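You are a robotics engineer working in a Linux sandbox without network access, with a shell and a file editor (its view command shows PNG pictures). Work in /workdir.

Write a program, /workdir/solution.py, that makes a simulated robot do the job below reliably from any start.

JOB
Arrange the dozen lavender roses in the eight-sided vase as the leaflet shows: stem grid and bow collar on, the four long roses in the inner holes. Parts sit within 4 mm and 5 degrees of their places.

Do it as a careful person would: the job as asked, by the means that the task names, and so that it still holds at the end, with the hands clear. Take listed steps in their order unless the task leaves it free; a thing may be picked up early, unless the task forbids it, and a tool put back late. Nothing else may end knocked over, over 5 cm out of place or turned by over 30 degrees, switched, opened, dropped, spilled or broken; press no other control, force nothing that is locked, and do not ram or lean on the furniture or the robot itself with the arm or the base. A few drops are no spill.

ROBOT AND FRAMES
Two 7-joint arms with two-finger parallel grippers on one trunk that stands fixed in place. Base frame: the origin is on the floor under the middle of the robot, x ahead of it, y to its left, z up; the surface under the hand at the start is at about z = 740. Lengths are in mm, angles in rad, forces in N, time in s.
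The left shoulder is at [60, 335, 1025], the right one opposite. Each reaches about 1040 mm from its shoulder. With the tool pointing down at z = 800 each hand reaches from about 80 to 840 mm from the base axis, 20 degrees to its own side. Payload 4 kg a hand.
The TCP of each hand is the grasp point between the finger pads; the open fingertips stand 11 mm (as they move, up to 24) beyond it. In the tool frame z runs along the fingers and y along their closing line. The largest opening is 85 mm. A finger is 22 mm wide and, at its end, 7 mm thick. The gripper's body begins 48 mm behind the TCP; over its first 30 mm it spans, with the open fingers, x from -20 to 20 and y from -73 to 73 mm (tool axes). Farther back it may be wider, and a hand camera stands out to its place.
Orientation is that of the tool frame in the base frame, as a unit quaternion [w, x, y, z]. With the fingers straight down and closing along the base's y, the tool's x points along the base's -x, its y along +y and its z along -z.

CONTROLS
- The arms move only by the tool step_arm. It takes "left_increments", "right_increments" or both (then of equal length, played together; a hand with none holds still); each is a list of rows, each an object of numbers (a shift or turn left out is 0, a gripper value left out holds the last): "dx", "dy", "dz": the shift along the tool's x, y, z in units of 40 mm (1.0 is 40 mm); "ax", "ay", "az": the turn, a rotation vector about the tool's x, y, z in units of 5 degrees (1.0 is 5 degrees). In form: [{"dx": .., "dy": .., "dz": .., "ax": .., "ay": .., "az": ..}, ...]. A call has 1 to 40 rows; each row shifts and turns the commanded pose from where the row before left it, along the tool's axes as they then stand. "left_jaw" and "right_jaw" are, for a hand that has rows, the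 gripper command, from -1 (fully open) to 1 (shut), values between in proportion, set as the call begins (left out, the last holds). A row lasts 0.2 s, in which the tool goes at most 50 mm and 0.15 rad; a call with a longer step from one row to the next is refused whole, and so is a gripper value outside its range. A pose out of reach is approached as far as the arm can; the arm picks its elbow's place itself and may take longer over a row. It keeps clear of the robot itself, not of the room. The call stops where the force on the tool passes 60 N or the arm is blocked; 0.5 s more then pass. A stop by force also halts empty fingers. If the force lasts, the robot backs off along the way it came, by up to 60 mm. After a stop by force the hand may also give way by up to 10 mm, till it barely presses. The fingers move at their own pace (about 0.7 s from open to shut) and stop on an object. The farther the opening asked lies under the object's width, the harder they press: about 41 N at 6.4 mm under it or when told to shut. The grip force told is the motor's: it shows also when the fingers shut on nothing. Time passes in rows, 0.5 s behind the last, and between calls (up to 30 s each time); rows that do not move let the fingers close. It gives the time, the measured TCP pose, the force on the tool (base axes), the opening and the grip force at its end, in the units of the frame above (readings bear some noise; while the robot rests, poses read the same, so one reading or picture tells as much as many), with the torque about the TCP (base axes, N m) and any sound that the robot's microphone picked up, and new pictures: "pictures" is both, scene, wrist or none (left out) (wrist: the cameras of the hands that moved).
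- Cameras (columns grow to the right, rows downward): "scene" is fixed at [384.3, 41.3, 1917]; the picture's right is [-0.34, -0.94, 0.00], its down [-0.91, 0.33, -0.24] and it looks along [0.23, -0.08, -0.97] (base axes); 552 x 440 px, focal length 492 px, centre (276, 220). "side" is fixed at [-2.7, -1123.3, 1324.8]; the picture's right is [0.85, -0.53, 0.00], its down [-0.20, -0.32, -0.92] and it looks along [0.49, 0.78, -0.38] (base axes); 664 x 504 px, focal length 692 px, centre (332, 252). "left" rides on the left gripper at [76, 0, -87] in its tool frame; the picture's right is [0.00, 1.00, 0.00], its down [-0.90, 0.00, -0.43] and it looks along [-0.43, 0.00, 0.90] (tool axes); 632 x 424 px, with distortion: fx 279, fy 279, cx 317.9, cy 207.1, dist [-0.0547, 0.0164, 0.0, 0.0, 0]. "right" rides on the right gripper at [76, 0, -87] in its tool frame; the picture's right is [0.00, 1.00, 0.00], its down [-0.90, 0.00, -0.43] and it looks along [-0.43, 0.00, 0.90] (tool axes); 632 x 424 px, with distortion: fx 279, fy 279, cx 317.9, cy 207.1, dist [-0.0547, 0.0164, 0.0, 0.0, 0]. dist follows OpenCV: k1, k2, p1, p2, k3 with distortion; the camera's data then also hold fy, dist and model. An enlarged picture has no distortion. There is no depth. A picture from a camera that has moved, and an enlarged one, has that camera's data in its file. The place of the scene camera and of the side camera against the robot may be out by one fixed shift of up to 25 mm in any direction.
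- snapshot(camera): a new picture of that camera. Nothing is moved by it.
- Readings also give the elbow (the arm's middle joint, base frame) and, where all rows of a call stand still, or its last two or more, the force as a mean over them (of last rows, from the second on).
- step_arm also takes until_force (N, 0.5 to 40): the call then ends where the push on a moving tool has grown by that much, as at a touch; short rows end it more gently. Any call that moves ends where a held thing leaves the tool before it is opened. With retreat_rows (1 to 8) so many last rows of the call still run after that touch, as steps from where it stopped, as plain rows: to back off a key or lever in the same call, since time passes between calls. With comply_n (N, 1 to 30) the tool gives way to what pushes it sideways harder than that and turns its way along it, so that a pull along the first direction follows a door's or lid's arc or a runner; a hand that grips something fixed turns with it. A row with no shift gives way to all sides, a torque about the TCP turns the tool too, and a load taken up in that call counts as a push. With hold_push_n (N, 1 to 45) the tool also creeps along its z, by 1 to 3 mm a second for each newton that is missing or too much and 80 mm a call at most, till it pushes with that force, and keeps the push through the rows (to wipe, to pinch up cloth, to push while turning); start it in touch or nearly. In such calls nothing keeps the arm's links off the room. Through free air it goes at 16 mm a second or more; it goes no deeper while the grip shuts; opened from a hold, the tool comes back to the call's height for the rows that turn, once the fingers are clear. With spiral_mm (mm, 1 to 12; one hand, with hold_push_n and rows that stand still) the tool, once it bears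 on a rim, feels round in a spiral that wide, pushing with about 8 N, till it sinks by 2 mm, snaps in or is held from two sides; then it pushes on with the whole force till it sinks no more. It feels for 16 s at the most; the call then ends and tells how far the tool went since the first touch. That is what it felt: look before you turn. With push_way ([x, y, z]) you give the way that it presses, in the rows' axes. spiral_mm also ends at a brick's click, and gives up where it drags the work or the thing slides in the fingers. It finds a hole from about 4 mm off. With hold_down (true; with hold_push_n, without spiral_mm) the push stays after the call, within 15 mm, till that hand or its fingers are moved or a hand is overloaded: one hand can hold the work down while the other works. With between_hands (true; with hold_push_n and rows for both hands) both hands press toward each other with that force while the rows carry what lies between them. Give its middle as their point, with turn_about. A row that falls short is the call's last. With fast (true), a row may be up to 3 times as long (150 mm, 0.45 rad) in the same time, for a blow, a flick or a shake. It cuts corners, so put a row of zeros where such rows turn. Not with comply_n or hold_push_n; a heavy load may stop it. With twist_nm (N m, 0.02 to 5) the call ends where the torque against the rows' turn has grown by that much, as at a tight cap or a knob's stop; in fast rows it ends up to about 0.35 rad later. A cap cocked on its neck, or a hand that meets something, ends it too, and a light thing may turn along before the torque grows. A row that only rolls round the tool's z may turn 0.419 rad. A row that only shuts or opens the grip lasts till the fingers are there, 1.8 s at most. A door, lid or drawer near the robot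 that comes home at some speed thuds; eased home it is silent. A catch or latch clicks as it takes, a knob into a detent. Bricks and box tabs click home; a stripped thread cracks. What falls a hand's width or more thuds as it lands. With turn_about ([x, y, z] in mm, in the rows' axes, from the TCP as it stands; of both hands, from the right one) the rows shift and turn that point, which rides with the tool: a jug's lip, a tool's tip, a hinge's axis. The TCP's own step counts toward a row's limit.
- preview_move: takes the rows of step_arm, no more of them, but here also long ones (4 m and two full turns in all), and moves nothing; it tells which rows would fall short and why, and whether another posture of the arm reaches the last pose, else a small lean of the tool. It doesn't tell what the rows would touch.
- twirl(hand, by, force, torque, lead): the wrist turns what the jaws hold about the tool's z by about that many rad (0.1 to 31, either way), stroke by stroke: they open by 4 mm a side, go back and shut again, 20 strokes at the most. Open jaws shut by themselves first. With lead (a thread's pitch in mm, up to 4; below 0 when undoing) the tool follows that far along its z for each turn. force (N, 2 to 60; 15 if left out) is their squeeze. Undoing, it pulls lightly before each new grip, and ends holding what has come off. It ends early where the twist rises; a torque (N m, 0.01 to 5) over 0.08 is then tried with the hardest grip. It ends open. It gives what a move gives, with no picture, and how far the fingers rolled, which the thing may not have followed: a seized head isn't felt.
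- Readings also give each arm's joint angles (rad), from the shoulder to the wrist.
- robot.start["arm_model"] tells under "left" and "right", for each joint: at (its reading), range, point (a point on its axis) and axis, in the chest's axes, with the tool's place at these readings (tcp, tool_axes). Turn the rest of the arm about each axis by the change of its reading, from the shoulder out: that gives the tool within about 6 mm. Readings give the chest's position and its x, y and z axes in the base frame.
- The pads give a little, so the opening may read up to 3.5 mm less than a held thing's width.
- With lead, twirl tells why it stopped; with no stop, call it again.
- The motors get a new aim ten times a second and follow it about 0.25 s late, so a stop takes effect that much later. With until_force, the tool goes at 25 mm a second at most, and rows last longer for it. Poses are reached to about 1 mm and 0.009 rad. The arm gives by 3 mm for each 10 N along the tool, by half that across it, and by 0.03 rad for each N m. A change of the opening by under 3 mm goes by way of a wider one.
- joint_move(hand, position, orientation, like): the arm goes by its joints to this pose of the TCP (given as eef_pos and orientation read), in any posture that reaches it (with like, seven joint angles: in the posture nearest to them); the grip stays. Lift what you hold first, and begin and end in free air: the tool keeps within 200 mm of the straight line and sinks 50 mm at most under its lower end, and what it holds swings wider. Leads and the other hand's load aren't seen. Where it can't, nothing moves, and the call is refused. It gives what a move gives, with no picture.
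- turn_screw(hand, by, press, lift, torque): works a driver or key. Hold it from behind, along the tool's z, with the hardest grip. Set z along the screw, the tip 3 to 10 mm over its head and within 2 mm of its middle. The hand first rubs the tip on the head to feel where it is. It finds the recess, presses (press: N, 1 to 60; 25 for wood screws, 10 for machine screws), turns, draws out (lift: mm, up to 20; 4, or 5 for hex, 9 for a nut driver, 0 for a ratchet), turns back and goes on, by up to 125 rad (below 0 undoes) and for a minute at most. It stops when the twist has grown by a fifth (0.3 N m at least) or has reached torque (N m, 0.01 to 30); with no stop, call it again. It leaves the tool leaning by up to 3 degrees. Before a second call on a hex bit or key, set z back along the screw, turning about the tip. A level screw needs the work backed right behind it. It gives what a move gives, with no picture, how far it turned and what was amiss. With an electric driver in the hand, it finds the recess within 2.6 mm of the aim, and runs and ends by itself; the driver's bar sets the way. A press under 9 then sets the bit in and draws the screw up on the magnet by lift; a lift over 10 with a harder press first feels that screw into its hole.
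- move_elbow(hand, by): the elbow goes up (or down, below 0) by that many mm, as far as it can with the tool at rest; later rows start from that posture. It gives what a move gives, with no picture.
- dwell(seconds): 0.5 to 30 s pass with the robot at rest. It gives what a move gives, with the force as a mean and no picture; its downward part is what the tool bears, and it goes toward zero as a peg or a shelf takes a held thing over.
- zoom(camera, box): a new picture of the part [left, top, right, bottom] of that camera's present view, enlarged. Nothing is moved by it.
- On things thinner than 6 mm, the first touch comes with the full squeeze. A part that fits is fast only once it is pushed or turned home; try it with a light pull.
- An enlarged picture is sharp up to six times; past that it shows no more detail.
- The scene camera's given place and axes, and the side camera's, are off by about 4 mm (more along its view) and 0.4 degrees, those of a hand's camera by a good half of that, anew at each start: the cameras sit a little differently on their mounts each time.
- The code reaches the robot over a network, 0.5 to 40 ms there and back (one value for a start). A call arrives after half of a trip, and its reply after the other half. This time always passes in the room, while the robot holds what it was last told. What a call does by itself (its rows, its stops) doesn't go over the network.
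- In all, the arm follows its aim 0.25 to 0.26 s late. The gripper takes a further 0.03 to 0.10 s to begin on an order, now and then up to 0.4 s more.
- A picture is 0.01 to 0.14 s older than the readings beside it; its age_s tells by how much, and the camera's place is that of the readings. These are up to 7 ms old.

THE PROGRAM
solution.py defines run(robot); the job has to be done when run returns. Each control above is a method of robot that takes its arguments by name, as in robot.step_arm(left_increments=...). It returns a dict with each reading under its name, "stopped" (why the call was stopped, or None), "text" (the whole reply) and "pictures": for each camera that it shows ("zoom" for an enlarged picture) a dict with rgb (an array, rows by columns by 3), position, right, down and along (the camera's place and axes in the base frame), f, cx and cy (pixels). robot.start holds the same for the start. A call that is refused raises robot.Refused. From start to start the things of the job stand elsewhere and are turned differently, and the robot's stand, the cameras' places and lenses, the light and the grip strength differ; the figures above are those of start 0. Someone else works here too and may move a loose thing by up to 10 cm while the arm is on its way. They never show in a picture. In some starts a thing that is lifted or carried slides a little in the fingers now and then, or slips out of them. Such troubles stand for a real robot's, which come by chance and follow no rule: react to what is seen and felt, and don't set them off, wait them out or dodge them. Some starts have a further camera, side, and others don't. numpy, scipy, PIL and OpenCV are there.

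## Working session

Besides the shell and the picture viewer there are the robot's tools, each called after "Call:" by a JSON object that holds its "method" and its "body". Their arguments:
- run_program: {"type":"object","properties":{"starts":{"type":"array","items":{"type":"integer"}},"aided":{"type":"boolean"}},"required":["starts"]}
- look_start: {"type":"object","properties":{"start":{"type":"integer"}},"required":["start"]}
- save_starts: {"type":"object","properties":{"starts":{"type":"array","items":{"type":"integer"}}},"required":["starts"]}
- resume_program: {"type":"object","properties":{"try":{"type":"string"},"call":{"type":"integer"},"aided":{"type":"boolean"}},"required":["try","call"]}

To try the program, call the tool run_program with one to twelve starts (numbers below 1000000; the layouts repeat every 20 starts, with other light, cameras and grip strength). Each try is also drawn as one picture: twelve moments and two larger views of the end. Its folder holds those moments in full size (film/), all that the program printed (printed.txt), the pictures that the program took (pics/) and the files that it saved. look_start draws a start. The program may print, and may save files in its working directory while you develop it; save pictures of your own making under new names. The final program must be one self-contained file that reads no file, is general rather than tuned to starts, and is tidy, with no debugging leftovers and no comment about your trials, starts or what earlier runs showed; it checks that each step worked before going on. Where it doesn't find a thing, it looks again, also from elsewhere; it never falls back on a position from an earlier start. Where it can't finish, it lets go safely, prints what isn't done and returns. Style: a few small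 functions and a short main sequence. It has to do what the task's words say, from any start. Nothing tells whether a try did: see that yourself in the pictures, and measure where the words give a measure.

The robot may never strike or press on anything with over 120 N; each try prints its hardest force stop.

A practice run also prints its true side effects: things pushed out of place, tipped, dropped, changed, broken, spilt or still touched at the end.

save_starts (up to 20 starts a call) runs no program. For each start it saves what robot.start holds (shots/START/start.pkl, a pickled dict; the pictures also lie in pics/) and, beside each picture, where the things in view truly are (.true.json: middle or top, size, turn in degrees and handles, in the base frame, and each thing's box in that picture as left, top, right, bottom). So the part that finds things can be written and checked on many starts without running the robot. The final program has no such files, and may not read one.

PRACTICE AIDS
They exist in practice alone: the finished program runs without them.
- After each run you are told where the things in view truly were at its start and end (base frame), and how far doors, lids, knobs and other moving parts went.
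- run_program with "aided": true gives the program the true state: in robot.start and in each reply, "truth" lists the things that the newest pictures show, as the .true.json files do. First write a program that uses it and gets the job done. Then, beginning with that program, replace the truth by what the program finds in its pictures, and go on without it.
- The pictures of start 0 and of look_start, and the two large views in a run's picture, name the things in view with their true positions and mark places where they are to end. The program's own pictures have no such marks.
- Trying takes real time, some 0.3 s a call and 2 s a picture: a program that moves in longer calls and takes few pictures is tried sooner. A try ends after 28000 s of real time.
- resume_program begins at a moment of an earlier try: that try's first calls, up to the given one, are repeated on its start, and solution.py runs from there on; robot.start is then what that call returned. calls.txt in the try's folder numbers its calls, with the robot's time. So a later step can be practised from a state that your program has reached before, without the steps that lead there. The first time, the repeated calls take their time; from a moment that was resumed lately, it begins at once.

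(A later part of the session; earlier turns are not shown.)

View /workdir/pics/m0.png

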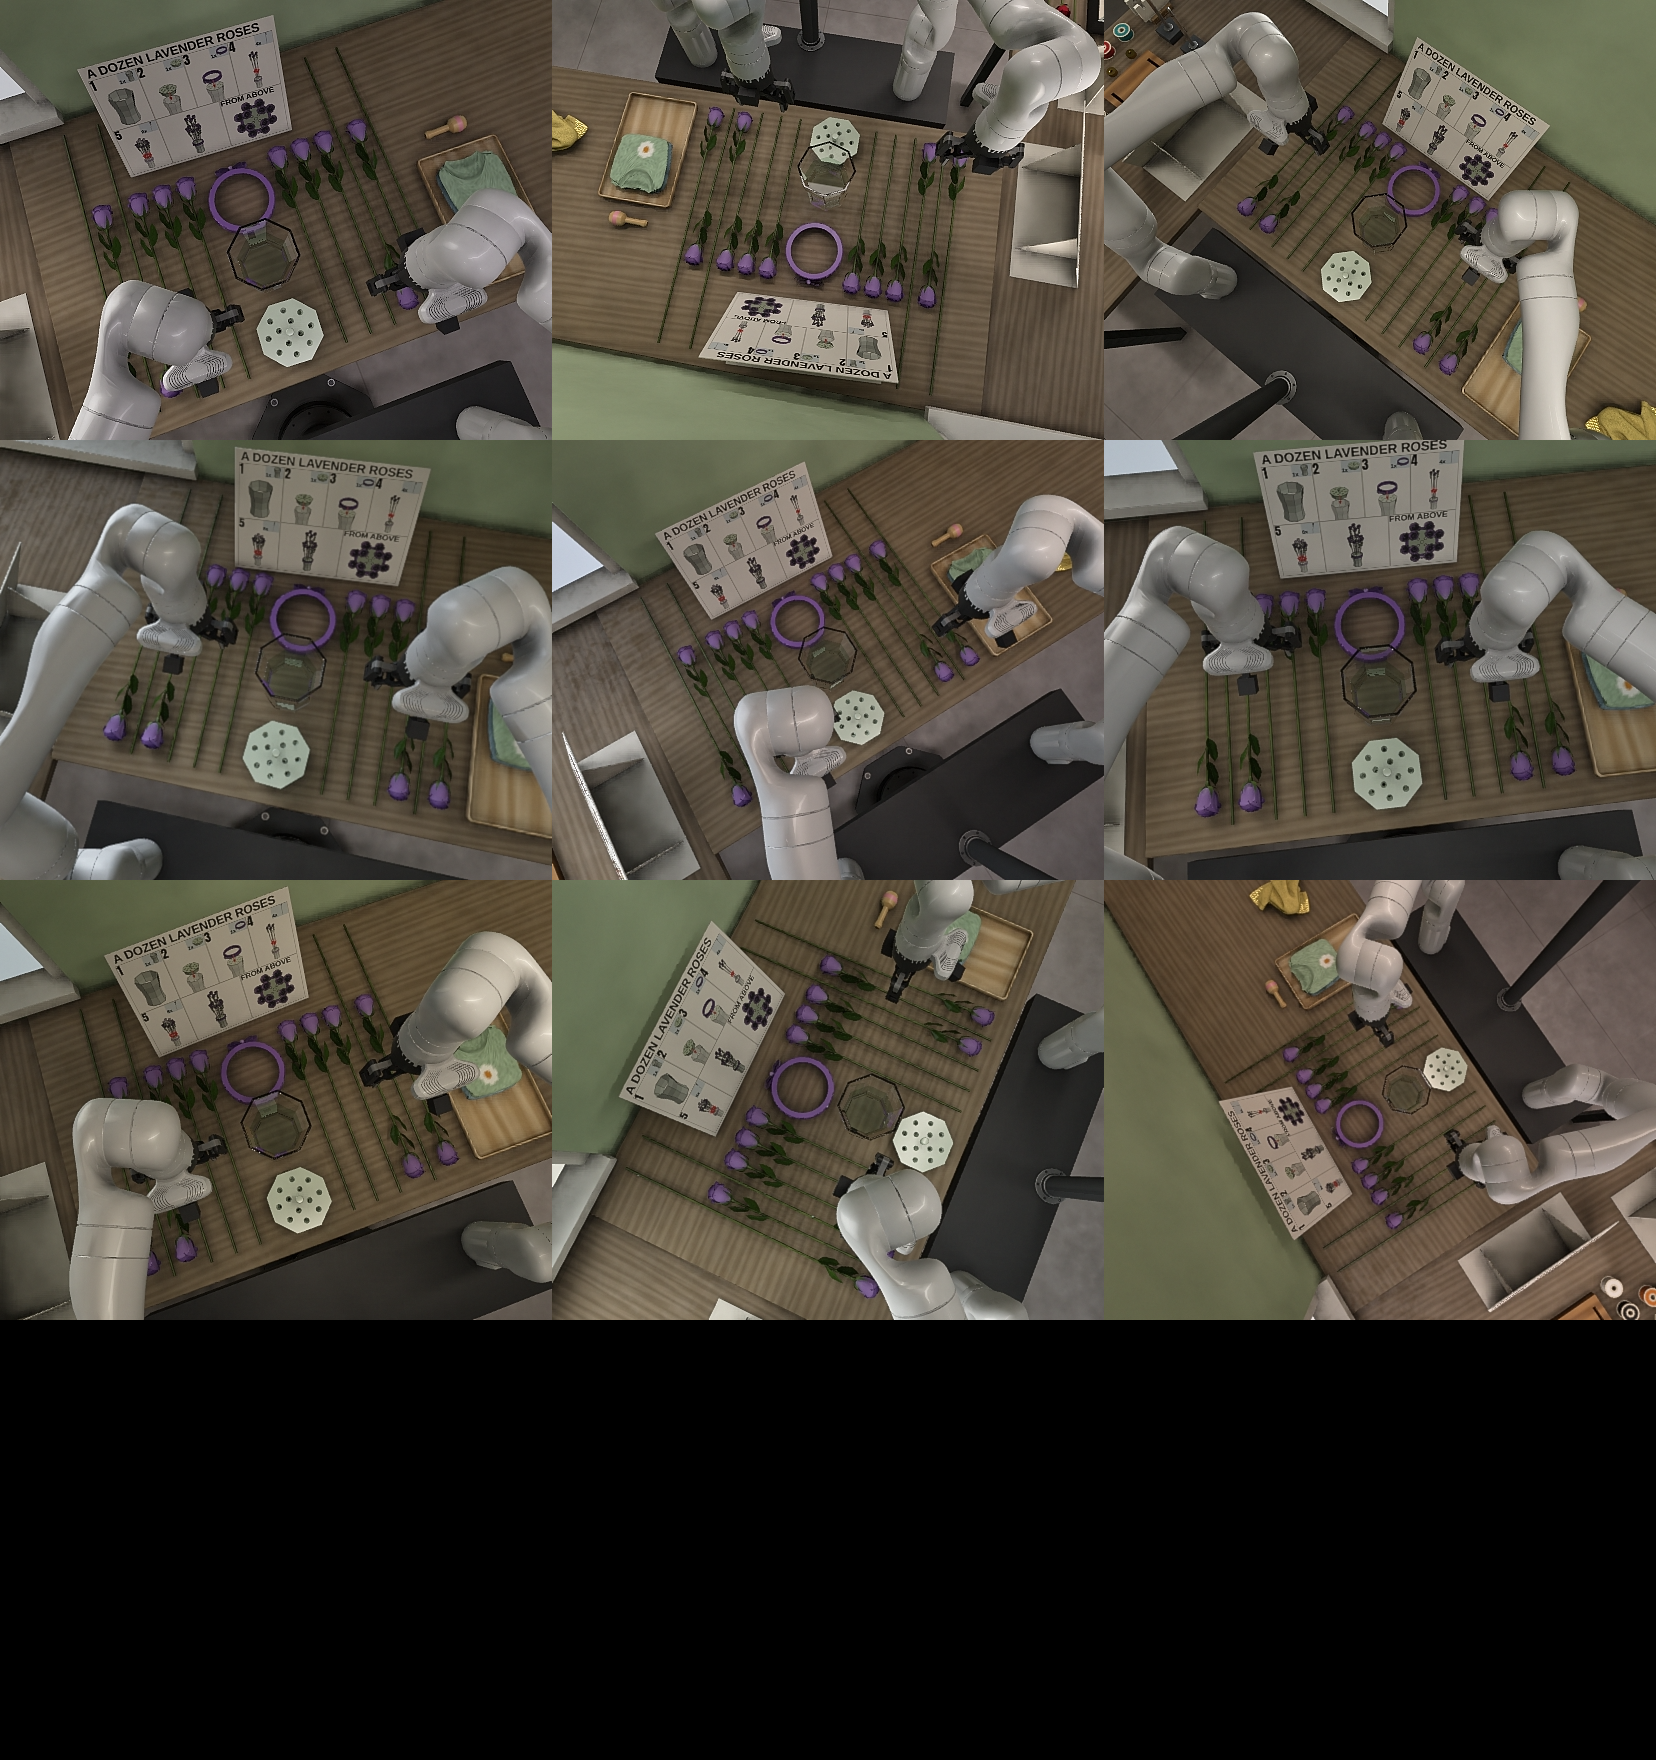

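View /workdir/pics/m1.png

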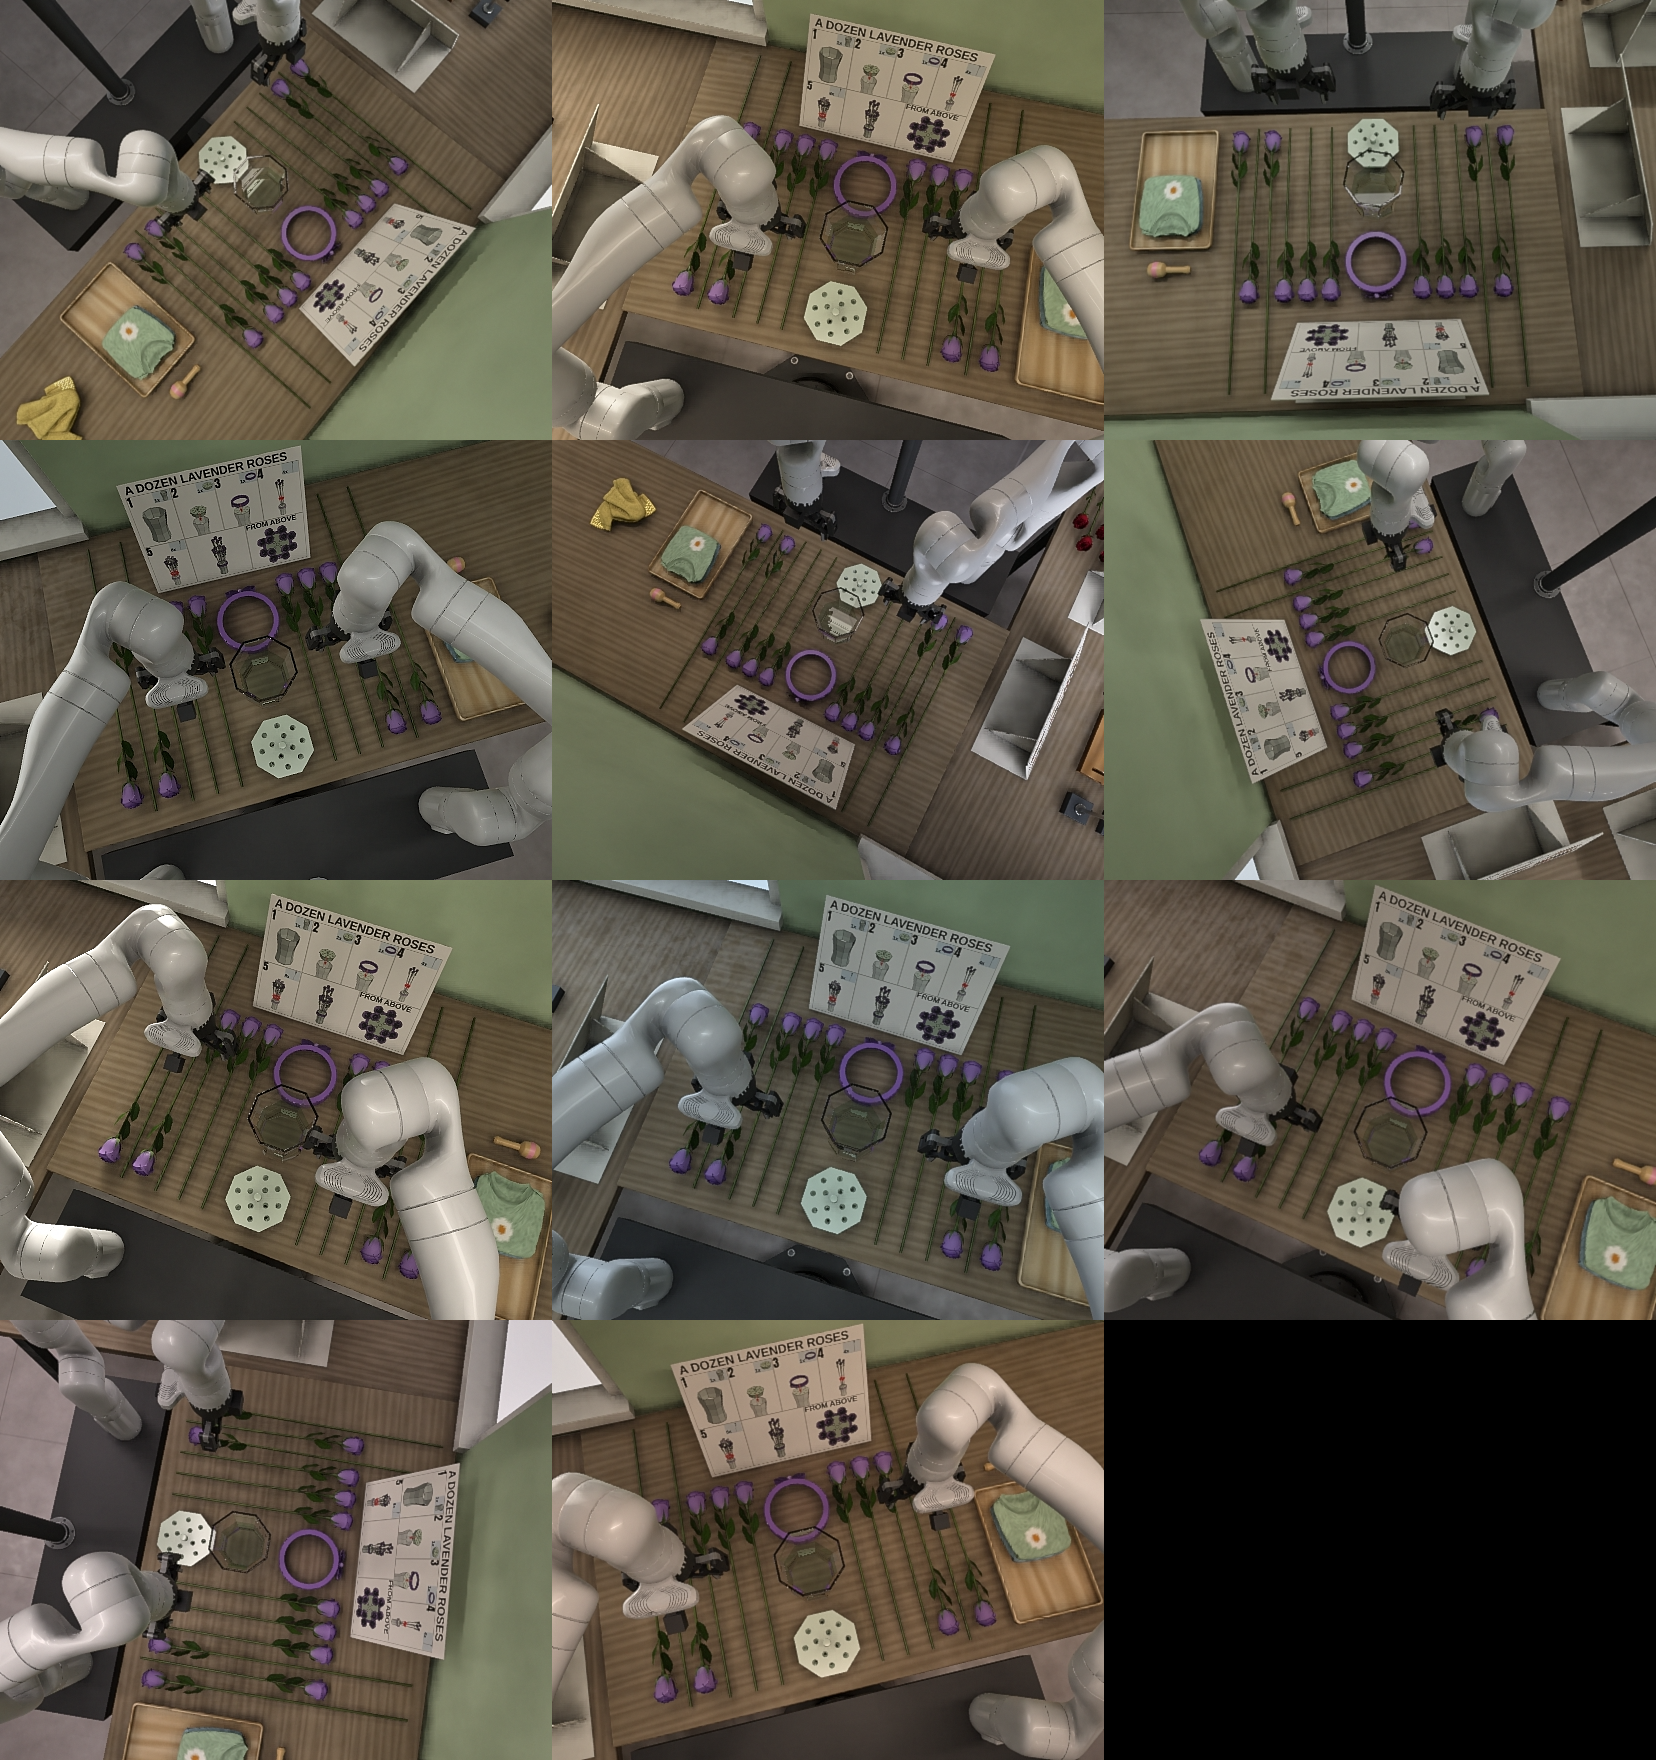

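```bash
cd /workdir; python3 - <<'E'
import json,sys,pickle,glob,numpy as np
for s in range(20):
    th={}
    for f in glob.glob(f'shots/{s}/pics/*.true.json'):
        for t in json.load(open(f))['things']:
            th[(t['name'],tuple(t['centre']))]=t
    g=lambda n:[t for k,t in th.items() if k[0].startswith(n)]
    v=g('eight')[0];gr=g('stem')[0];c=g('bow')[0]
    d=pickle.load(open(f'shots/{s}/start.pkl','rb'))
    print(s,'vase',v['centre'],v['yaw'],'grid',gr['centre'][:2],gr['yaw'],'collar',c['centre'][:2],c['yaw'],'L',np.round(d['left_eef_pos']),'R',np.round(d['right_eef_pos']),d['chest position'], d['pictures']['scene']['position'])
    print('    ',sorted((int(t['centre'][1]-c['centre'][1]),int(t['centre'][0]-c['centre'][0]),int(t['yaw'])) for t in g('long')+g('short')), [(k) for k in th if 'rose' not in k[0] and k[0][:3] not in('eig','ste','bow')])
E
```

```text
0 vase [550.0, -10.0, 840.0] -68.0 grid [391.0, -12.0] -70.0 collar [730.0, -10.0] 90.0 L [ 441.  131. 1083.] R [ 408. -213. 1096.] [-0.0, -0.1, 1024.7] [ 384.3   41.3 1917. ]
     [(-372, -35, 180), (-328, -156, 0), (-283, -34, 180), (-238, -156, 0), (-178, -156, 0), (-118, -156, 0), (118, -156, 0), (178, -156, 0), (238, -156, 0), (283, -34, 180), (328, -156, 0), (372, -34, 180)] []
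1 vase [441.0, 143.0, 840.0] -86.0 grid [292.0, 140.0] -68.0 collar [630.0, 140.0] 90.0 L [ 458.  428. 1153.] R [ 376.   -8. 1102.] [-0.1, -0.0, 1024.9] [ 794.9  200.2 1931.4]
     [(-372, -34, 180), (-328, -156, 0), (-283, -34, 180), (-238, -156, 0), (-178, -156, 0), (-118, -156, 0), (118, -156, 0), (178, -156, 0), (238, -156, 0), (283, -34, 180), (328, -156, 0), (372, -34, 180)] []
2 vase [450.0, 40.0, 840.0] -68.0 grid [292.0, 40.0] -68.0 collar [630.0, 40.0] 90.0 L [ 471.  271. 1076.] R [ 505. -199. 1053.] [0.1, 0.0, 1024.9] [ 257.1  -97.8 1900.4]
     [(-372, -35, 180), (-328, -156, 0), (-283, -34, 180), (-238, -156, 0), (-178, -156, 0), (-118, -156, 0), (118, -156, 0), (178, -156, 0), (238, -156, 0), (283, -34, 180), (328, -156, 0), (372, -34, 180)] [('folded baby t-shirt', (463.0, -508.0, 775.0))]
3 vase [500.0, 90.0, 840.0] -68.0 grid [340.0, 88.0] -71.0 collar [680.0, 90.0] 90.0 L [ 480.  254. 1082.] R [ 448. -102. 1130.] [-0.0, 0.0, 1025.0] [ 245.    55.5 1888.6]
     [(-372, -34, 180), (-328, -156, 0), (-283, -34, 180), (-238, -156, 0), (-178, -156, 0), (-118, -156, 0), (118, -156, 0), (178, -156, 0), (238, -156, 0), (283, -34, 180), (328, -156, 0), (372, -34, 180)] []
4 vase [550.0, 90.0, 840.0] -68.0 grid [392.0, 90.0] -68.0 collar [730.0, 90.0] 90.0 L [ 395.  236. 1142.] R [ 434. -152. 1121.] [0.0, 0.0, 1024.7] [ 353.1  218.5 1899.9]
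     [(-372, -34, 180), (-328, -156, 0), (-283, -34, 180), (-238, -156, 0), (-178, -156, 0), (-118, -156, 0), (118, -156, 0), (178, -156, 0), (238, -156, 0), (283, -34, 180), (328, -156, 0), (372, -34, 180)] []
5 vase [450.0, 40.0, 840.0] -67.0 grid [292.0, 40.0] -67.0 collar [630.0, 40.0] 90.0 L [ 492.  232. 1056.] R [ 443. -124. 1052.] [-0.1, -0.1, 1024.7] [ 210.7   50.7 1892.9]
     [(-372, -34, 180), (-328, -156, 0), (-283, -34, 180), (-238, -156, 0), (-178, -156, 0), (-118, -156, 0), (118, -156, 0), (178, -156, 0), (238, -156, 0), (283, -34, 180), (328, -156, 0), (372, -34, 180)] []
6 vase [450.0, 40.0, 840.0] -68.0 grid [292.0, 40.0] -68.0 collar [630.0, 40.0] 90.0 L [ 408.  212. 1115.] R [ 428. -169. 1153.] [0.0, -0.1, 1024.8] [ 286.2   75.8 1920.1]
     [(-372, -35, 180), (-328, -156, 0), (-283, -34, 180), (-238, -156, 0), (-178, -156, 0), (-118, -156, 0), (118, -156, 0), (178, -156, 0), (238, -156, 0), (283, -34, 180), (328, -156, 0), (372, -34, 180)] []
7 vase [450.0, 40.0, 840.0] -68.0 grid [292.0, 40.0] -68.0 collar [630.0, 40.0] 90.0 L [ 406.  217. 1133.] R [ 503. -206. 1057.] [-0.0, 0.2, 1024.8] [ 475.3  193.7 1942.3]
     [(-372, -35, 180), (-328, -156, 0), (-283, -34, 180), (-238, -156, 0), (-178, -156, 0), (-118, -156, 0), (118, -156, 0), (178, -156, 0), (238, -156, 0), (283, -34, 180), (328, -156, 0), (372, -34, 180)] [('folded baby t-shirt', (463.0, -508.0, 775.0))]
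8 vase [450.0, 90.0, 840.0] -68.0 grid [282.0, 90.0] -69.0 collar [630.0, 90.0] 90.0 L [ 445.  312. 1074.] R [ 453.  -78. 1104.] [0.1, -0.0, 1024.8] [ 573.5  181.4 1958.3]
     [(-372, -34, 180), (-328, -156, 0), (-283, -34, 180), (-238, -156, 0), (-178, -156, 0), (-118, -156, 0), (118, -156, 0), (178, -156, 0), (238, -156, 0), (283, -34, 180), (328, -156, 0), (372, -34, 180)] []
9 vase [500.0, 40.0, 840.0] -68.0 grid [342.0, 40.0] -68.0 collar [680.0, 40.0] 90.0 L [ 397.  232. 1123.] R [ 445. -115. 1072.] [-0.0, -0.0, 1024.9] [ 696.3 -107.6 1945.4]
     [(-372, -35, 180), (-328, -156, 0), (-283, -34, 180), (-238, -156, 0), (-178, -156, 0), (-118, -156, 0), (118, -156, 0), (178, -156, 0), (238, -156, 0), (283, -34, 180), (328, -156, 0), (372, -34, 180)] []
10 vase [500.0, -10.0, 840.0] -68.0 grid [342.0, -10.0] -68.0 collar [680.0, -10.0] 90.0 L [ 437.  145. 1084.] R [ 505. -202. 1049.] [-0.0, 0.2, 1024.7] [ 271.1  -23.1 1897.4]
     [(-372, -35, 180), (-328, -156, 0), (-283, -34, 180), (-238, -156, 0), (-178, -156, 0), (-118, -156, 0), (118, -156, 0), (178, -156, 0), (238, -156, 0), (283, -34, 180), (328, -156, 0), (372, -34, 180)] [('folded baby t-shirt', (513.0, -558.0, 775.0))]
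11 vase [455.0, 40.0, 840.0] -79.0 grid [292.0, 40.0] -68.0 collar [630.0, 40.0] 90.0 L [ 403.  221. 1149.] R [ 363.  -98. 1151.] [0.0, 0.1, 1024.9] [ 803.5   29.  1930. ]
     [(-372, -35, 180), (-328, -156, 0), (-283, -34, 180), (-238, -156, 0), (-178, -156, 0), (-118, -156, 0), (118, -156, 0), (178, -156, 0), (238, -156, 0), (283, -34, 180), (328, -156, 0), (372, -34, 180)] []
12 vase [450.0, -10.0, 840.0] -68.0 grid [292.0, -10.0] -68.0 collar [630.0, -10.0] 90.0 L [ 440.  132. 1073.] R [ 430. -162. 1080.] [-0.1, 0.1, 1024.6] [ 233.8   29.7 1901.1]
     [(-372, -35, 180), (-328, -156, 0), (-283, -34, 180), (-238, -156, 0), (-178, -156, 0), (-118, -156, 0), (118, -156, 0), (178, -156, 0), (238, -156, 0), (283, -34, 180), (328, -156, 0), (372, -34, 180)] []
13 vase [450.0, 40.0, 840.0] -68.0 grid [292.0, 40.0] -68.0 collar [630.0, 40.0] 90.0 L [ 417.  194. 1106.] R [ 364.  -94. 1149.] [0.1, 0.0, 1024.7] [ 710.7  157.7 1941.7]
     [(-372, -35, 180), (-328, -156, 0), (-283, -34, 180), (-238, -156, 0), (-178, -156, 0), (-118, -156, 0), (118, -156, 0), (178, -156, 0), (238, -156, 0), (283, -34, 180), (328, -156, 0), (372, -34, 180)] []
14 vase [450.0, 40.0, 840.0] -68.0 grid [292.0, 40.0] -68.0 collar [630.0, 40.0] 90.0 L [ 455.  297. 1100.] R [ 432. -157. 1102.] [0.1, -0.0, 1024.8] [ 563.9  140.3 1953.3]
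     [(-372, -35, 180), (-328, -156, 0), (-283, -34, 180), (-238, -156, 0), (-178, -156, 0), (-118, -156, 0), (118, -156, 0), (178, -156, 0), (238, -156, 0), (283, -34, 180), (328, -156, 0), (372, -34, 180)] []
15 vase [450.0, 40.0, 840.0] -68.0 grid [292.0, 40.0] -68.0 collar [630.0, 40.0] 90.0 L [ 496.  222. 1058.] R [ 364.  -96. 1144.] [-0.0, -0.0, 1024.7] [ 183.5  -31.2 1879.4]
     [(-372, -35, 180), (-328, -156, 0), (-283, -34, 180), (-238, -156, 0), (-178, -156, 0), (-118, -156, 0), (118, -156, 0), (178, -156, 0), (238, -156, 0), (283, -34, 180), (328, -156, 0), (372, -34, 180)] []
16 vase [500.0, -10.0, 840.0] -68.0 grid [342.0, -10.0] -68.0 collar [680.0, -10.0] 90.0 L [ 423.  181. 1081.] R [ 418. -192. 1134.] [0.2, -0.0, 1024.9] [ 214.9  -41.1 1875.4]
     [(-372, -35, 180), (-328, -156, 0), (-283, -34, 180), (-238, -156, 0), (-178, -156, 0), (-118, -156, 0), (118, -156, 0), (178, -156, 0), (238, -156, 0), (283, -34, 180), (328, -156, 0), (372, -34, 180)] []
17 vase [500.0, -10.0, 840.0] -68.0 grid [342.0, -10.0] -68.0 collar [680.0, -10.0] 90.0 L [ 429.  164. 1057.] R [ 353. -129. 1151.] [-0.0, -0.1, 1024.7] [ 302.8  -61.5 1907.8]
     [(-372, -35, 180), (-328, -156, 0), (-283, -34, 180), (-238, -156, 0), (-178, -156, 0), (-118, -156, 0), (118, -156, 0), (178, -156, 0), (238, -156, 0), (283, -34, 180), (328, -156, 0), (372, -34, 180)] []
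18 vase [450.0, 40.0, 840.0] -68.0 grid [292.0, 40.0] -68.0 collar [630.0, 40.0] 90.0 L [ 385.  251. 1110.] R [ 365.  -93. 1144.] [0.0, -0.1, 1024.9] [ 543.9  -65.9 1953.8]
     [(-372, -35, 180), (-328, -156, 0), (-283, -34, 180), (-238, -156, 0), (-178, -156, 0), (-118, -156, 0), (118, -156, 0), (178, -156, 0), (238, -156, 0), (283, -34, 180), (328, -156, 0), (372, -34, 180)] []
19 vase [450.0, -10.0, 840.0] -68.0 grid [292.0, -10.0] -68.0 collar [630.0, -10.0] 90.0 L [ 421.  186. 1133.] R [ 496. -222. 1059.] [-0.0, -0.1, 1024.8] [ 212.7    5.6 1894.2]
     [(-372, -35, 180), (-328, -156, 0), (-283, -34, 180), (-238, -156, 0), (-178, -156, 0), (-118, -156, 0), (118, -156, 0), (178, -156, 0), (238, -156, 0), (283, -34, 180), (328, -156, 0), (372, -34, 180)] [('folded baby t-shirt', (463.0, -558.0, 775.0))]
```

```bash
cd /workdir; cat > solution.py <<'E'
import numpy as np
def run(robot):
    print(robot.start.keys())
    print(robot.start.get('truth'))
    robot.zoom(camera='side', box=[340,95,530,255])
    robot.zoom(camera='side', box=[140,160,400,320])
    robot.zoom(camera='side', box=[145,245,245,320])
    robot.zoom(camera='side', box=[295,215,395,290])
    robot.zoom(camera='side', box=[225,310,375,410])
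    robot.zoom(camera='scene', box=[70,10,300,185])
E
```

```text
(no output)
```

Call:
{"method": "run_program", "body": {"starts": [0], "aided": true}}

```text
start 0: the program ran to its end; ended at 0 s after 6 calls; force stops 0; side effects: none; picture: runs/002_start0/film.png
truly, at the start (base frame, mm): eight-sided vase middle [550.0, -10.0, 840.0], turned -68.0 degrees; stem grid middle [391.0, -12.0, 774.0], turned -70.0 degrees; bow collar middle [730.0, -10.0, 755.0], turned 90.0 degrees; long lavender rose middle [696.0, 362.0, 754.0], turned 180.0 degrees; long lavender rose middle [696.0, 273.0, 754.0], turned 180.0 degrees; long lavender rose middle [696.0, -293.0, 754.0], turned 180.0 degrees; long lavender rose middle [695.0, -382.0, 754.0], turned 180.0 degrees; short lavender rose middle [574.0, 318.0, 754.0], turned 0.0 degrees; short lavender rose middle [574.0, 228.0, 754.0], turned 0.0 degrees; short lavender rose middle [574.0, 168.0, 754.0], turned 0.0 degrees; short lavender rose middle [574.0, 108.0, 754.0], turned 0.0 degrees; short lavender rose middle [574.0, -128.0, 754.0], turned 0.0 degrees; short lavender rose middle [574.0, -188.0, 754.0], turned 0.0 degrees; short lavender rose middle [574.0, -248.0, 754.0], turned 0.0 degrees; short lavender rose middle [574.0, -338.0, 754.0], turned 0.0 degrees
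truly, at the end (base frame, mm): eight-sided vase middle [550.0, -10.0, 840.0], turned -68.0 degrees; stem grid middle [391.0, -12.0, 774.0], turned -70.0 degrees; bow collar middle [730.0, -10.0, 755.0], turned 90.0 degrees; long lavender rose middle [696.0, 362.0, 754.0], turned 180.0 degrees; long lavender rose middle [696.0, 273.0, 754.0], turned 180.0 degrees; long lavender rose middle [696.0, -293.0, 754.0], turned 180.0 degrees; long lavender rose middle [695.0, -382.0, 754.0], turned 180.0 degrees; short lavender rose middle [574.0, 318.0, 754.0], turned 0.0 degrees; short lavender rose middle [574.0, 228.0, 754.0], turned 0.0 degrees; short lavender rose middle [574.0, 168.0, 754.0], turned 0.0 degrees; short lavender rose middle [574.0, 108.0, 754.0], turned 0.0 degrees; short lavender rose middle [574.0, -128.0, 754.0], turned 0.0 degrees; short lavender rose middle [574.0, -188.0, 754.0], turned 0.0 degrees; short lavender rose middle [574.0, -248.0, 754.0], turned 0.0 degrees; short lavender rose middle [574.0, -338.0, 754.0], turned 0.0 degrees
force', 'left_joint angles', 'left_elbow', 'right_eef_pos', 'right_orientation', 'right_wrist_force', 'right_ft_torque', 'right_gripper_width', 'right_finger_force', 'right_joint angles', 'right_elbow', 'chest position', 'chest axes', 'truth', 'pictures', 'arm_model'])
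[{'name': 'eight-sided vase', 'centre': [550.0, -10.0, 840.0], 'size': [148.0, 148.0, 200.0], 'yaw': -68.0, 'tilt': 0, 'foot_top_z': [740.0, 940.0]}, {'name': 'stem grid', 'centre': [391.0, -12.0, 774.0], 'size': [150.0, 150.0, 69.0], 'yaw': -70.0, 'tilt': 0, 'foot_top_z': [740.0, 809.0]}, {'name': 'bow collar', 'centre': [730.0, -10.0, 755.0], 'size': [162.0, 175.0, 31.0], 'yaw': 90.0, 'tilt': 0, 'foot_top_z': [740.0, 771.0]}, {'name': 'long lavender rose', 'centre': [696.0, 362.0, 754.0], 'size': [50.0, 50.0, 699.0], 'yaw': 180.0, 'tilt': 88, 'foot_top_z': [718.0, 790.0]}, {'name': 'long lavender rose', 'centre': [696.0, 273.0, 754.0], 'size': [50.0, 50.0, 699.0], 'yaw': 180.0, 'tilt': 88, 'foot_top_z': [718.0, 790.0]}, {'name': 'long lavender rose', 'centre': [696.0, -293.0, 754.0], 'size': [50.0, 50.0, 699.0], 'yaw': 180.0, 'tilt': 88, 'foot_top_z': [718.0, 790.0]}, {'name': 'long lavender rose', 'centre': [695.0, -382.0, 754.0], 'size': [50.0, 50.0, 699.0], 'yaw': 180.0, 'tilt': 88, 'foot_top_z': [718.0, 790.0]}, {'name': 'short lavender rose', 'centre': [574.0, 318.0, 754.0], 'size': [50.0, 50.0, 499.0], 'yaw': 0.0, 'tilt': 87, 'foot_top_z': [718.0, 790.0]}, {'name': 'short lavender rose', 'centre': [574.0, 228.0, 754.0], 'size': [50.0, 50.0, 499.0], 'yaw': 0.0, 'tilt': 87, 'foot_top_z': [718.0, 790.0]}, {'name': 'short lavender rose', 'centre': [574.0, 168.0, 754.0], 'size': [50.0, 50.0, 499.0], 'yaw': 0.0, 'tilt': 87, 'foot_top_z': [718.0, 790.0]}, {'name': 'short lavender rose', 'centre': [574.0, 108.0, 754.0], 'size': [50.0, 50.0, 499.0], 'yaw': 0.0, 'tilt': 87, 'foot_top_z': [718.0, 790.0]}, {'name': 'short lavender rose', 'centre': [574.0, -128.0, 754.0], 'size': [50.0, 50.0, 499.0], 'yaw': 0.0, 'tilt': 87, 'foot_top_z': [718.0, 790.0]}, {'name': 'short lavender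 rose', 'centre': [574.0, -188.0, 754.0], 'size': [50.0, 50.0, 499.0], 'yaw': 0.0, 'tilt': 87, 'foot_top_z': [718.0, 790.0]}, {'name': 'short lavender rose', 'centre': [574.0, -248.0, 754.0], 'size': [50.0, 50.0, 499.0], 'yaw': 0.0, 'tilt': 87, 'foot_top_z': [718.0, 790.0]}, {'name': 'short lavender rose', 'centre': [574.0, -338.0, 754.0], 'size': [50.0, 50.0, 499.0], 'yaw': 0.0, 'tilt': 87, 'foot_top_z': [718.0, 790.0]}]
```

```bash
cd /workdir; ls -R runs/002_start0; cat runs/002_start0/calls.txt; cat runs/002_start0/pics/*zoom*.json | head -3; python3 -c "
from PIL import Image;import glob
for f in sorted(glob.glob('runs/002_start0/pics/*.png')): print(f,Image.open(f).size)"
cat > mont.py <<'E'
import sys
from PIL import Image
# usage: mont.py out cols scale files...
out,cols,sc=sys.argv[1],int(sys.argv[2]),float(sys.argv[3])
ims=[Image.open(f).convert('RGB') for f in sys.argv[4:]]
ims=[i.resize((int(i.width*sc),int(i.height*sc)),Image.LANCZOS) for i in ims]
w=max(i.width for i in ims);h=max(i.height for i in ims)
W=Image.new('RGB',(w*cols,h*((len(ims)+cols-1)//cols)))
for k,i in enumerate(ims): W.paste(i,(w*(k%cols),h*(k//cols)))
W.save(out)
E
```

```text
runs/002_start0:
calls.txt
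film
film.png
pics
printed.txt
solution.py

runs/002_start0/film:
00_0s.png
01_0s.png
02_0s.png
03_0s.png
04_0s.png
05_0s.png
06_0s.png
07_0s.png
08_0s.png
09_0s.png
10_0s.png
11_0s.png

runs/002_start0/pics:
000_left.json
000_left.png
000_right.json
000_right.png
000_scene.json
000_scene.png
000_side.json
000_side.png
001_zoom.json
001_zoom.png
002_zoom.json
002_zoom.png
003_zoom.json
003_zoom.png
004_zoom.json
004_zoom.png
005_zoom.json
005_zoom.png
006_zoom.json
006_zoom.png
1 0.0 s zoom
2 0.1 s zoom
3 0.1 s zoom
4 0.1 s zoom
5 0.1 s zoom
6 0.2 s zoom
{"position": [-2.7, -1123.3, 1324.8], "right": [0.847, -0.5315, 0.0], "down": [-0.2036, -0.3244, -0.9237], "along": [0.491, 0.7824, -0.383], "f": 2180.9, "cx": 7.5, "cy": 494.6, "age_s": 0.039}{"position": [-2.7, -1123.3, 1324.8], "right": [0.847, -0.5315, 0.0], "down": [-0.2036, -0.3244, -0.9237], "along": [0.491, 0.7824, -0.383], "f": 1768.2, "cx": 490.3, "cy": 282.6, "age_s": 0.036}{"position": [-2.7, -1123.3, 1324.8], "right": [0.847, -0.5315, 0.0], "down": [-0.2036, -0.3244, -0.9237], "along": [0.491, 0.7824, -0.383], "f": 4597.3, "cx": 1241.7, "cy": 49.5, "age_s": 0.033}{"position": [-2.7, -1123.3, 1324.8], "right": [0.847, -0.5315, 0.0], "down": [-0.2036, -0.3244, -0.9237], "along": [0.491, 0.7824, -0.383], "f": 4597.3, "cx": 245.7, "cy": 248.7, "age_s": 0.053}{"position": [-2.7, -1123.3, 1324.8], "right": [0.847, -0.5315, 0.0], "down": [-0.2036, -0.3244, -0.9237], "along": [0.491, 0.7824, -0.383], "f": 3064.9, "cx": 473.7, "cy": -226.1, "age_s": 0.049}{"position": [384.3, 41.3, 1917.0], "right": [-0.336, -0.9419, 0.0], "down": [-0.9145, 0.3263, -0.2392], "along": [0.2253, -0.0804, -0.971], "f": 1180.9, "cx": 494.4, "cy": 514.0, "age_s": 0.032}runs/002_start0/pics/000_left.png (632, 424)
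runs/002_start0/pics/000_right.png (632, 424)
runs/002_start0/pics/000_scene.png (552, 440)
runs/002_start0/pics/000_side.png (664, 504)
runs/002_start0/pics/001_zoom.png (664, 504)
runs/002_start0/pics/002_zoom.png (664, 504)
runs/002_start0/pics/003_zoom.png (664, 504)
runs/002_start0/pics/004_zoom.png (664, 504)
runs/002_start0/pics/005_zoom.png (664, 504)
runs/002_start0/pics/006_zoom.png (552, 440)
```

```bash
cd /workdir; python3 mont.py pics/a.png 2 1 runs/002_start0/pics/00[1-6]_zoom.png
```

```text
(no output)
```

View /workdir/pics/a.png

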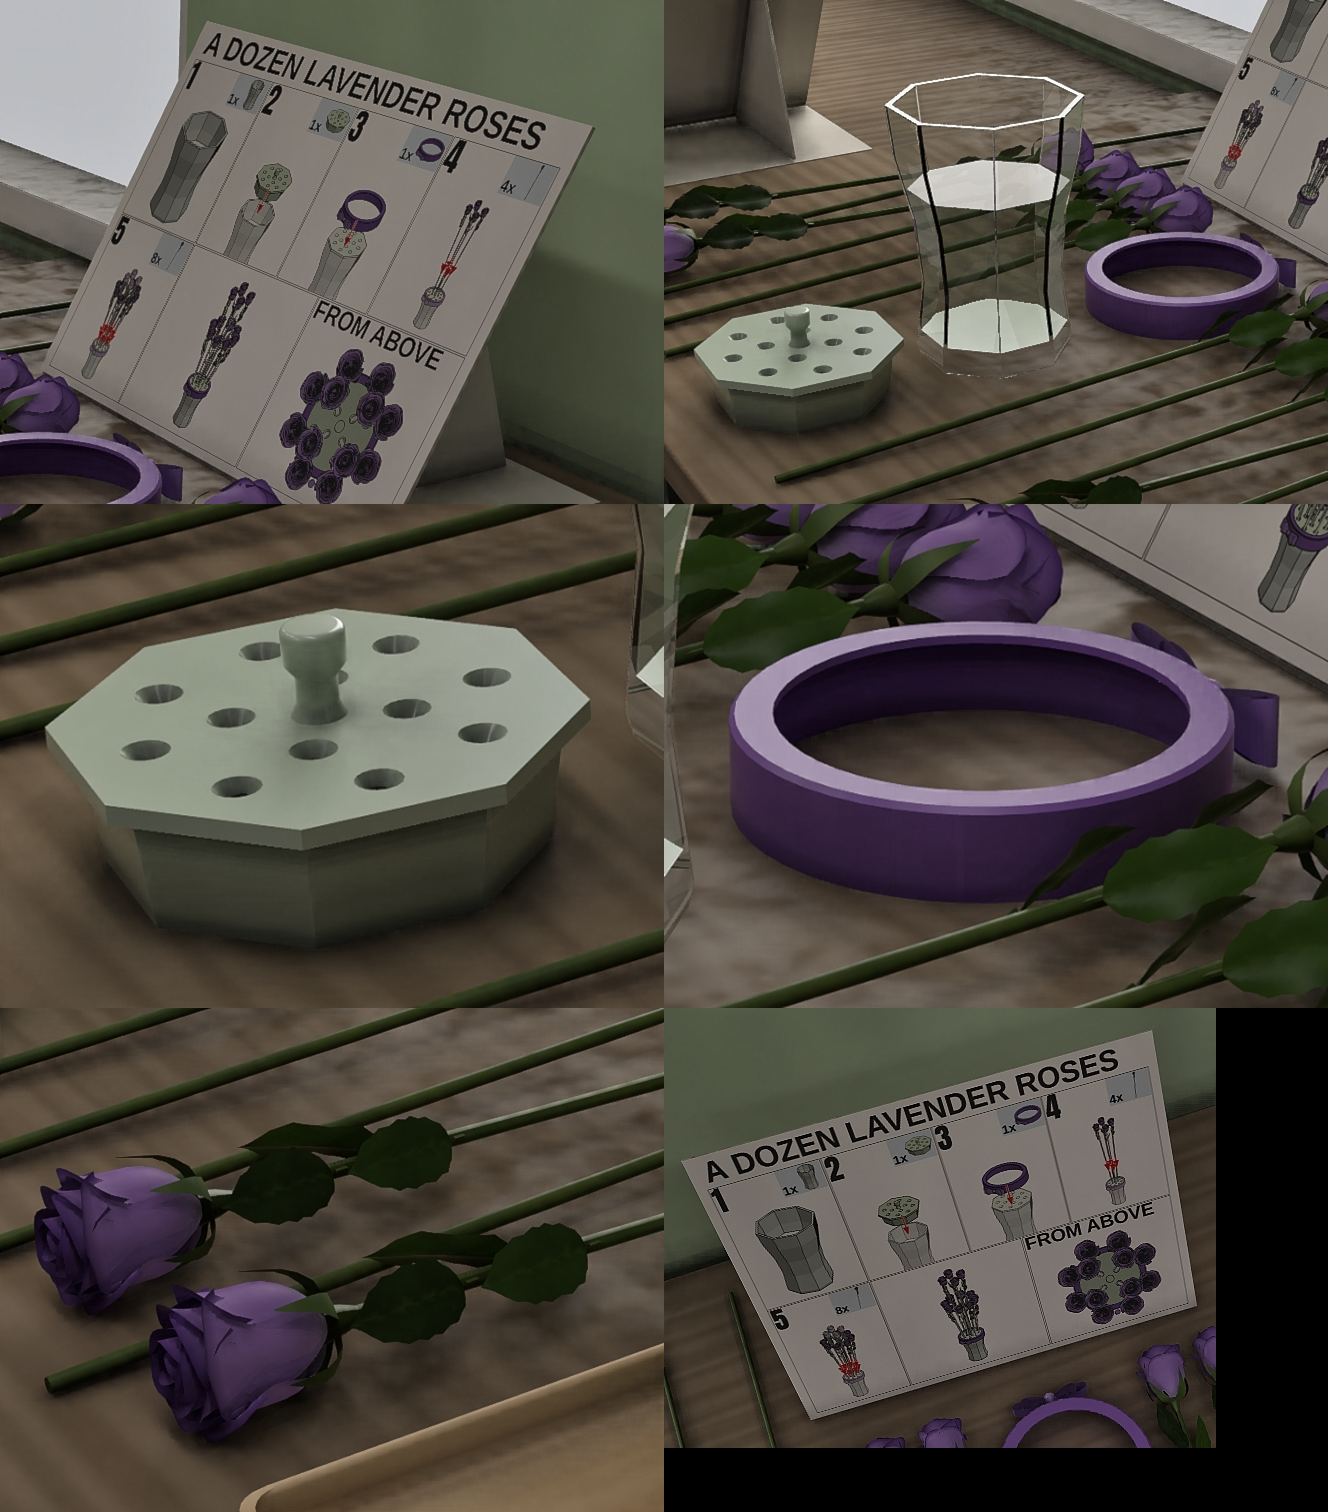

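```bash
cd /workdir; cat > lib0.py <<'E'
import numpy as np
from scipy.spatial.transform import Rotation as Rot
DOWN=np.diag([-1.,1,-1])
def Rz(a): return Rot.from_euler('z',a,degrees=True).as_matrix()
def Ry(a): return Rot.from_euler('y',a,degrees=True).as_matrix()
def Rx(a): return Rot.from_euler('x',a,degrees=True).as_matrix()
class B:
    def __init__(s,robot): s.r=robot; s.last=robot.start
    def pose(s,h):
        return np.array(s.last[h+'_eef_pos'],float), Rot.from_quat(s.last[h+'_orientation'],scalar_first=True).as_matrix()
    def rows(s,p0,R0,p1,R1,mm=40,rad=0.13):
        rv=Rot.from_matrix(R0.T@R1).as_rotvec()
        n=int(max(1,np.ceil(np.linalg.norm(p1-p0)/mm),np.ceil(np.linalg.norm(rv)/rad)))
        out=[]
        for i in range(n):
            R=R0@Rot.from_rotvec(rv*i/n).as_matrix()
            d=R.T@(p1-p0)/n/40; a=np.degrees(rv/n)/5
            out.append(dict(zip(['dx','dy','dz','ax','ay','az'],map(float,[*d,*a]))))
        return out
    def move(s,h,p,R=None,mm=40,rad=0.13,jaw=None,**kw):
        p0,R0=s.pose(h)
        R=R0 if R is None else R
        rows=s.rows(p0,R0,np.array(p,float),R,mm,rad)
        while rows:
            a={h+'_increments':rows[:40]}; rows=rows[40:]
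            if jaw is not None: a[h+'_jaw']=jaw
            s.last=s.r.step_arm(**a,**kw)
            if s.last['stopped']: print('STOP',s.last['stopped']); break
        p1,R1=s.pose(h)
        print(h,'t',s.last['time'],'to',np.round(p,1),'err',np.round(p1-p,1),np.round(np.degrees(Rot.from_matrix(R1@R.T).as_rotvec()),2),'F',s.last[h+'_wrist_force'],'T',s.last[h+'_ft_torque'],'w',s.last[h+'_gripper_width'],s.last[h+'_finger_force'])
        return s.last
    def jaw(s,h,w,n=1):
        s.last=s.r.step_arm(**{h+'_increments':[{}]*n,h+'_jaw':float(np.clip(1-2*w/85,-1,1))})
        print(h,'jaw',w,s.last[h+'_gripper_width'],s.last[h+'_finger_force'],s.last[h+'_eef_pos'],'F',s.last[h+'_wrist_force'],s.last['stopped'])
E
cat lib0.py > solution.py; cat >> solution.py <<'E'
def run(robot):
    b=B(robot)
    for box in ([150,20,255,90],[250,10,360,85],[160,75,255,140],[255,65,355,130]):
        robot.zoom(camera='scene', box=box)
    b.move('left',[400,400,1100],DOWN)
    # camera straight down above grid
    T=Ry(25.5)@DOWN
    def cam_at(c,R): return np.array(c)-R@np.array([76,0,-87.])
    b.move('right',cam_at([292,40,1150],T),T)
    b.move('right',cam_at([292,40,1000],T),T,pictures='wrist')
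    print(b.last['text'])
    robot.zoom(camera='right',box=[160,100,470,310])
    b.move('right',cam_at([292,40,1150],T),T)
    b.move('right',cam_at([450,40,1150],T),T,pictures='wrist')
    robot.zoom(camera='right',box=[160,100,470,310])
    b.move('right',cam_at([630,40,1100],T),T,pictures='wrist')
    robot.zoom(camera='right',box=[190,120,440,290])
    T=Ry(-40)@Rz(0)@DOWN
    b.move('right',cam_at([600,40,1050],T),T,pictures='both')
E
```

```text
(no output)
```

Call:
{"method": "run_program", "body": {"starts": [5], "aided": true}}

```text
start 5: the program ran to its end; ended at 11 s after 14 calls; force stops 0; side effects: none; picture: runs/003_start5/film.png
truly, at the start (base frame, mm): eight-sided vase middle [450.0, 40.0, 840.0], turned -67.0 degrees; stem grid middle [292.0, 40.0, 774.0], turned -67.0 degrees; bow collar middle [630.0, 40.0, 755.0], turned 90.0 degrees; long lavender rose middle [596.0, 412.0, 754.0], turned 180.0 degrees; long lavender rose middle [596.0, 323.0, 754.0], turned 180.0 degrees; long lavender rose middle [596.0, -243.0, 754.0], turned 180.0 degrees; long lavender rose middle [596.0, -332.0, 754.0], turned 180.0 degrees; short lavender rose middle [474.0, 368.0, 754.0], turned 0.0 degrees; short lavender rose middle [474.0, 278.0, 754.0], turned 0.0 degrees; short lavender rose middle [474.0, 218.0, 754.0], turned 0.0 degrees; short lavender rose middle [474.0, 158.0, 754.0], turned 0.0 degrees; short lavender rose middle [474.0, -78.0, 754.0], turned 0.0 degrees; short lavender rose middle [474.0, -138.0, 754.0], turned 0.0 degrees; short lavender rose middle [474.0, -198.0, 754.0], turned 0.0 degrees; short lavender rose middle [474.0, -288.0, 754.0], turned 0.0 degrees
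truly, at the end (base frame, mm): eight-sided vase middle [450.0, 40.0, 840.0], turned -67.0 degrees; stem grid middle [292.0, 40.0, 774.0], turned -67.0 degrees; bow collar middle [630.0, 40.0, 755.0], turned 90.0 degrees; long lavender rose middle [596.0, 412.0, 754.0], turned 180.0 degrees; long lavender rose middle [596.0, 323.0, 754.0], turned 180.0 degrees; long lavender rose middle [596.0, -243.0, 754.0], turned 180.0 degrees; long lavender rose middle [596.0, -332.0, 754.0], turned 180.0 degrees; short lavender rose middle [474.0, 368.0, 754.0], turned 0.0 degrees; short lavender rose middle [474.0, 278.0, 754.0], turned 0.0 degrees; short lavender rose middle [474.0, 218.0, 754.0], turned 0.0 degrees; short lavender rose middle [474.0, 158.0, 754.0], turned 0.0 degrees; short lavender rose middle [474.0, -78.0, 754.0], turned 0.0 degrees; short lavender rose middle [474.0, -138.0, 754.0], turned 0.0 degrees; short lavender rose middle [474.0, -198.0, 754.0], turned 0.0 degrees; short lavender rose middle [474.0, -288.0, 754.0], turned 0.0 degrees; rose vase leaflet middle [864.0, 26.0, 873.0], turned -90.0 degrees
left t 1.9 to [ 400  400 1100] err [-1.5 -1.2  1.2] [-0.11 -0.11  0.  ] F [0.0, 0.1, -0.2] T [-0.04, -0.03, 0.0] w 85.2 0.1
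right t 3.8 to [ 323.1   40.  1038.8] err [0.7 1.2 2. ] [0.   0.15 0.  ] F [0.5, 0.4, -0.3] T [-0.01, 0.02, -0.01] w 85.1 0.0
right t 5.1 to [323.1  40.  888.8] err [-1.4 -0.8 -2.4] [0.   0.15 0.  ] F [-0.5, 0.1, 0.1] T [-0.03, -0.01, 0.03] w 85.1 0.1
time: 5.1
left_eef_pos: [398.7, 398.6, 1101.2]
left_orientation: [0.001, 0.0, 1.0, -0.001]
left_wrist_force: [-0.8, 0.1, -0.5]
left_ft_torque: [-0.02, -0.03, 0.0]
left_gripper_width: 85.2
left_finger_force: 0.0
left_joint angles: [-1.216, 0.262, -1.286, 1.573, 0.251, 1.496, 3.061]
left_elbow: [85.5, 431.4, 1433.3]
right_eef_pos: [321.7, 39.2, 886.4]
right_orientation: [-0.222, 0.0, 0.975, 0.0]
right_wrist_force: [-0.5, 0.1, 0.1]
right_ft_torque: [-0.03, -0.01, 0.03]
right_gripper_width: 85.1
right_finger_force: 0.1
right_joint angles: [0.375, 0.846, -0.702, 1.41, 0.148, 1.302, 2.126]
right_elbow: [351.2, -224.5, 1305.1]
right joints allow a turn about the tool's z of: [6.109, -1.745]
chest position: [-0.1, -0.1, 1024.7]
chest axes: [[1.0, 0.0, 0.0], [0.0, 1.0, 0.0], [0.0, 0.0, 1.0]]
right t 6.4 to [ 323.1   40.  1038.8] err [ 1.  -0.3  1.8] [ 0.   -0.43  0.  ] F [-0.3, 0.4, 0.3] T [-0.02, 0.01, 0.05] w 85.1 0.1
right t 8.2 to [ 481.1   40.  1038.8] err [-14.4   0.2  -3.5] [ 0.14 -0.09  0.09] F [0.6, -0.2, -0.5] T [0.0, 0.03, 0.0] w 85.1 0.1
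right t 8.9 to [661.1  40.  988.8] err [-190.9   -0.3   44.5] [ 0.47 -0.54  0.01] F [-0.1, 0.2, 0.4] T [0.01, 0.01, -0.03] w 85.1 0.0
right t 11.3 to [ 714.1   40.  1032.2] err [-0.3  0.1  0.8] [-0.11  0.27 -0.04] F [0.3, -0.8, -1.0] T [-0.02, -0.03, -0.04] w 85.1 0.1
```

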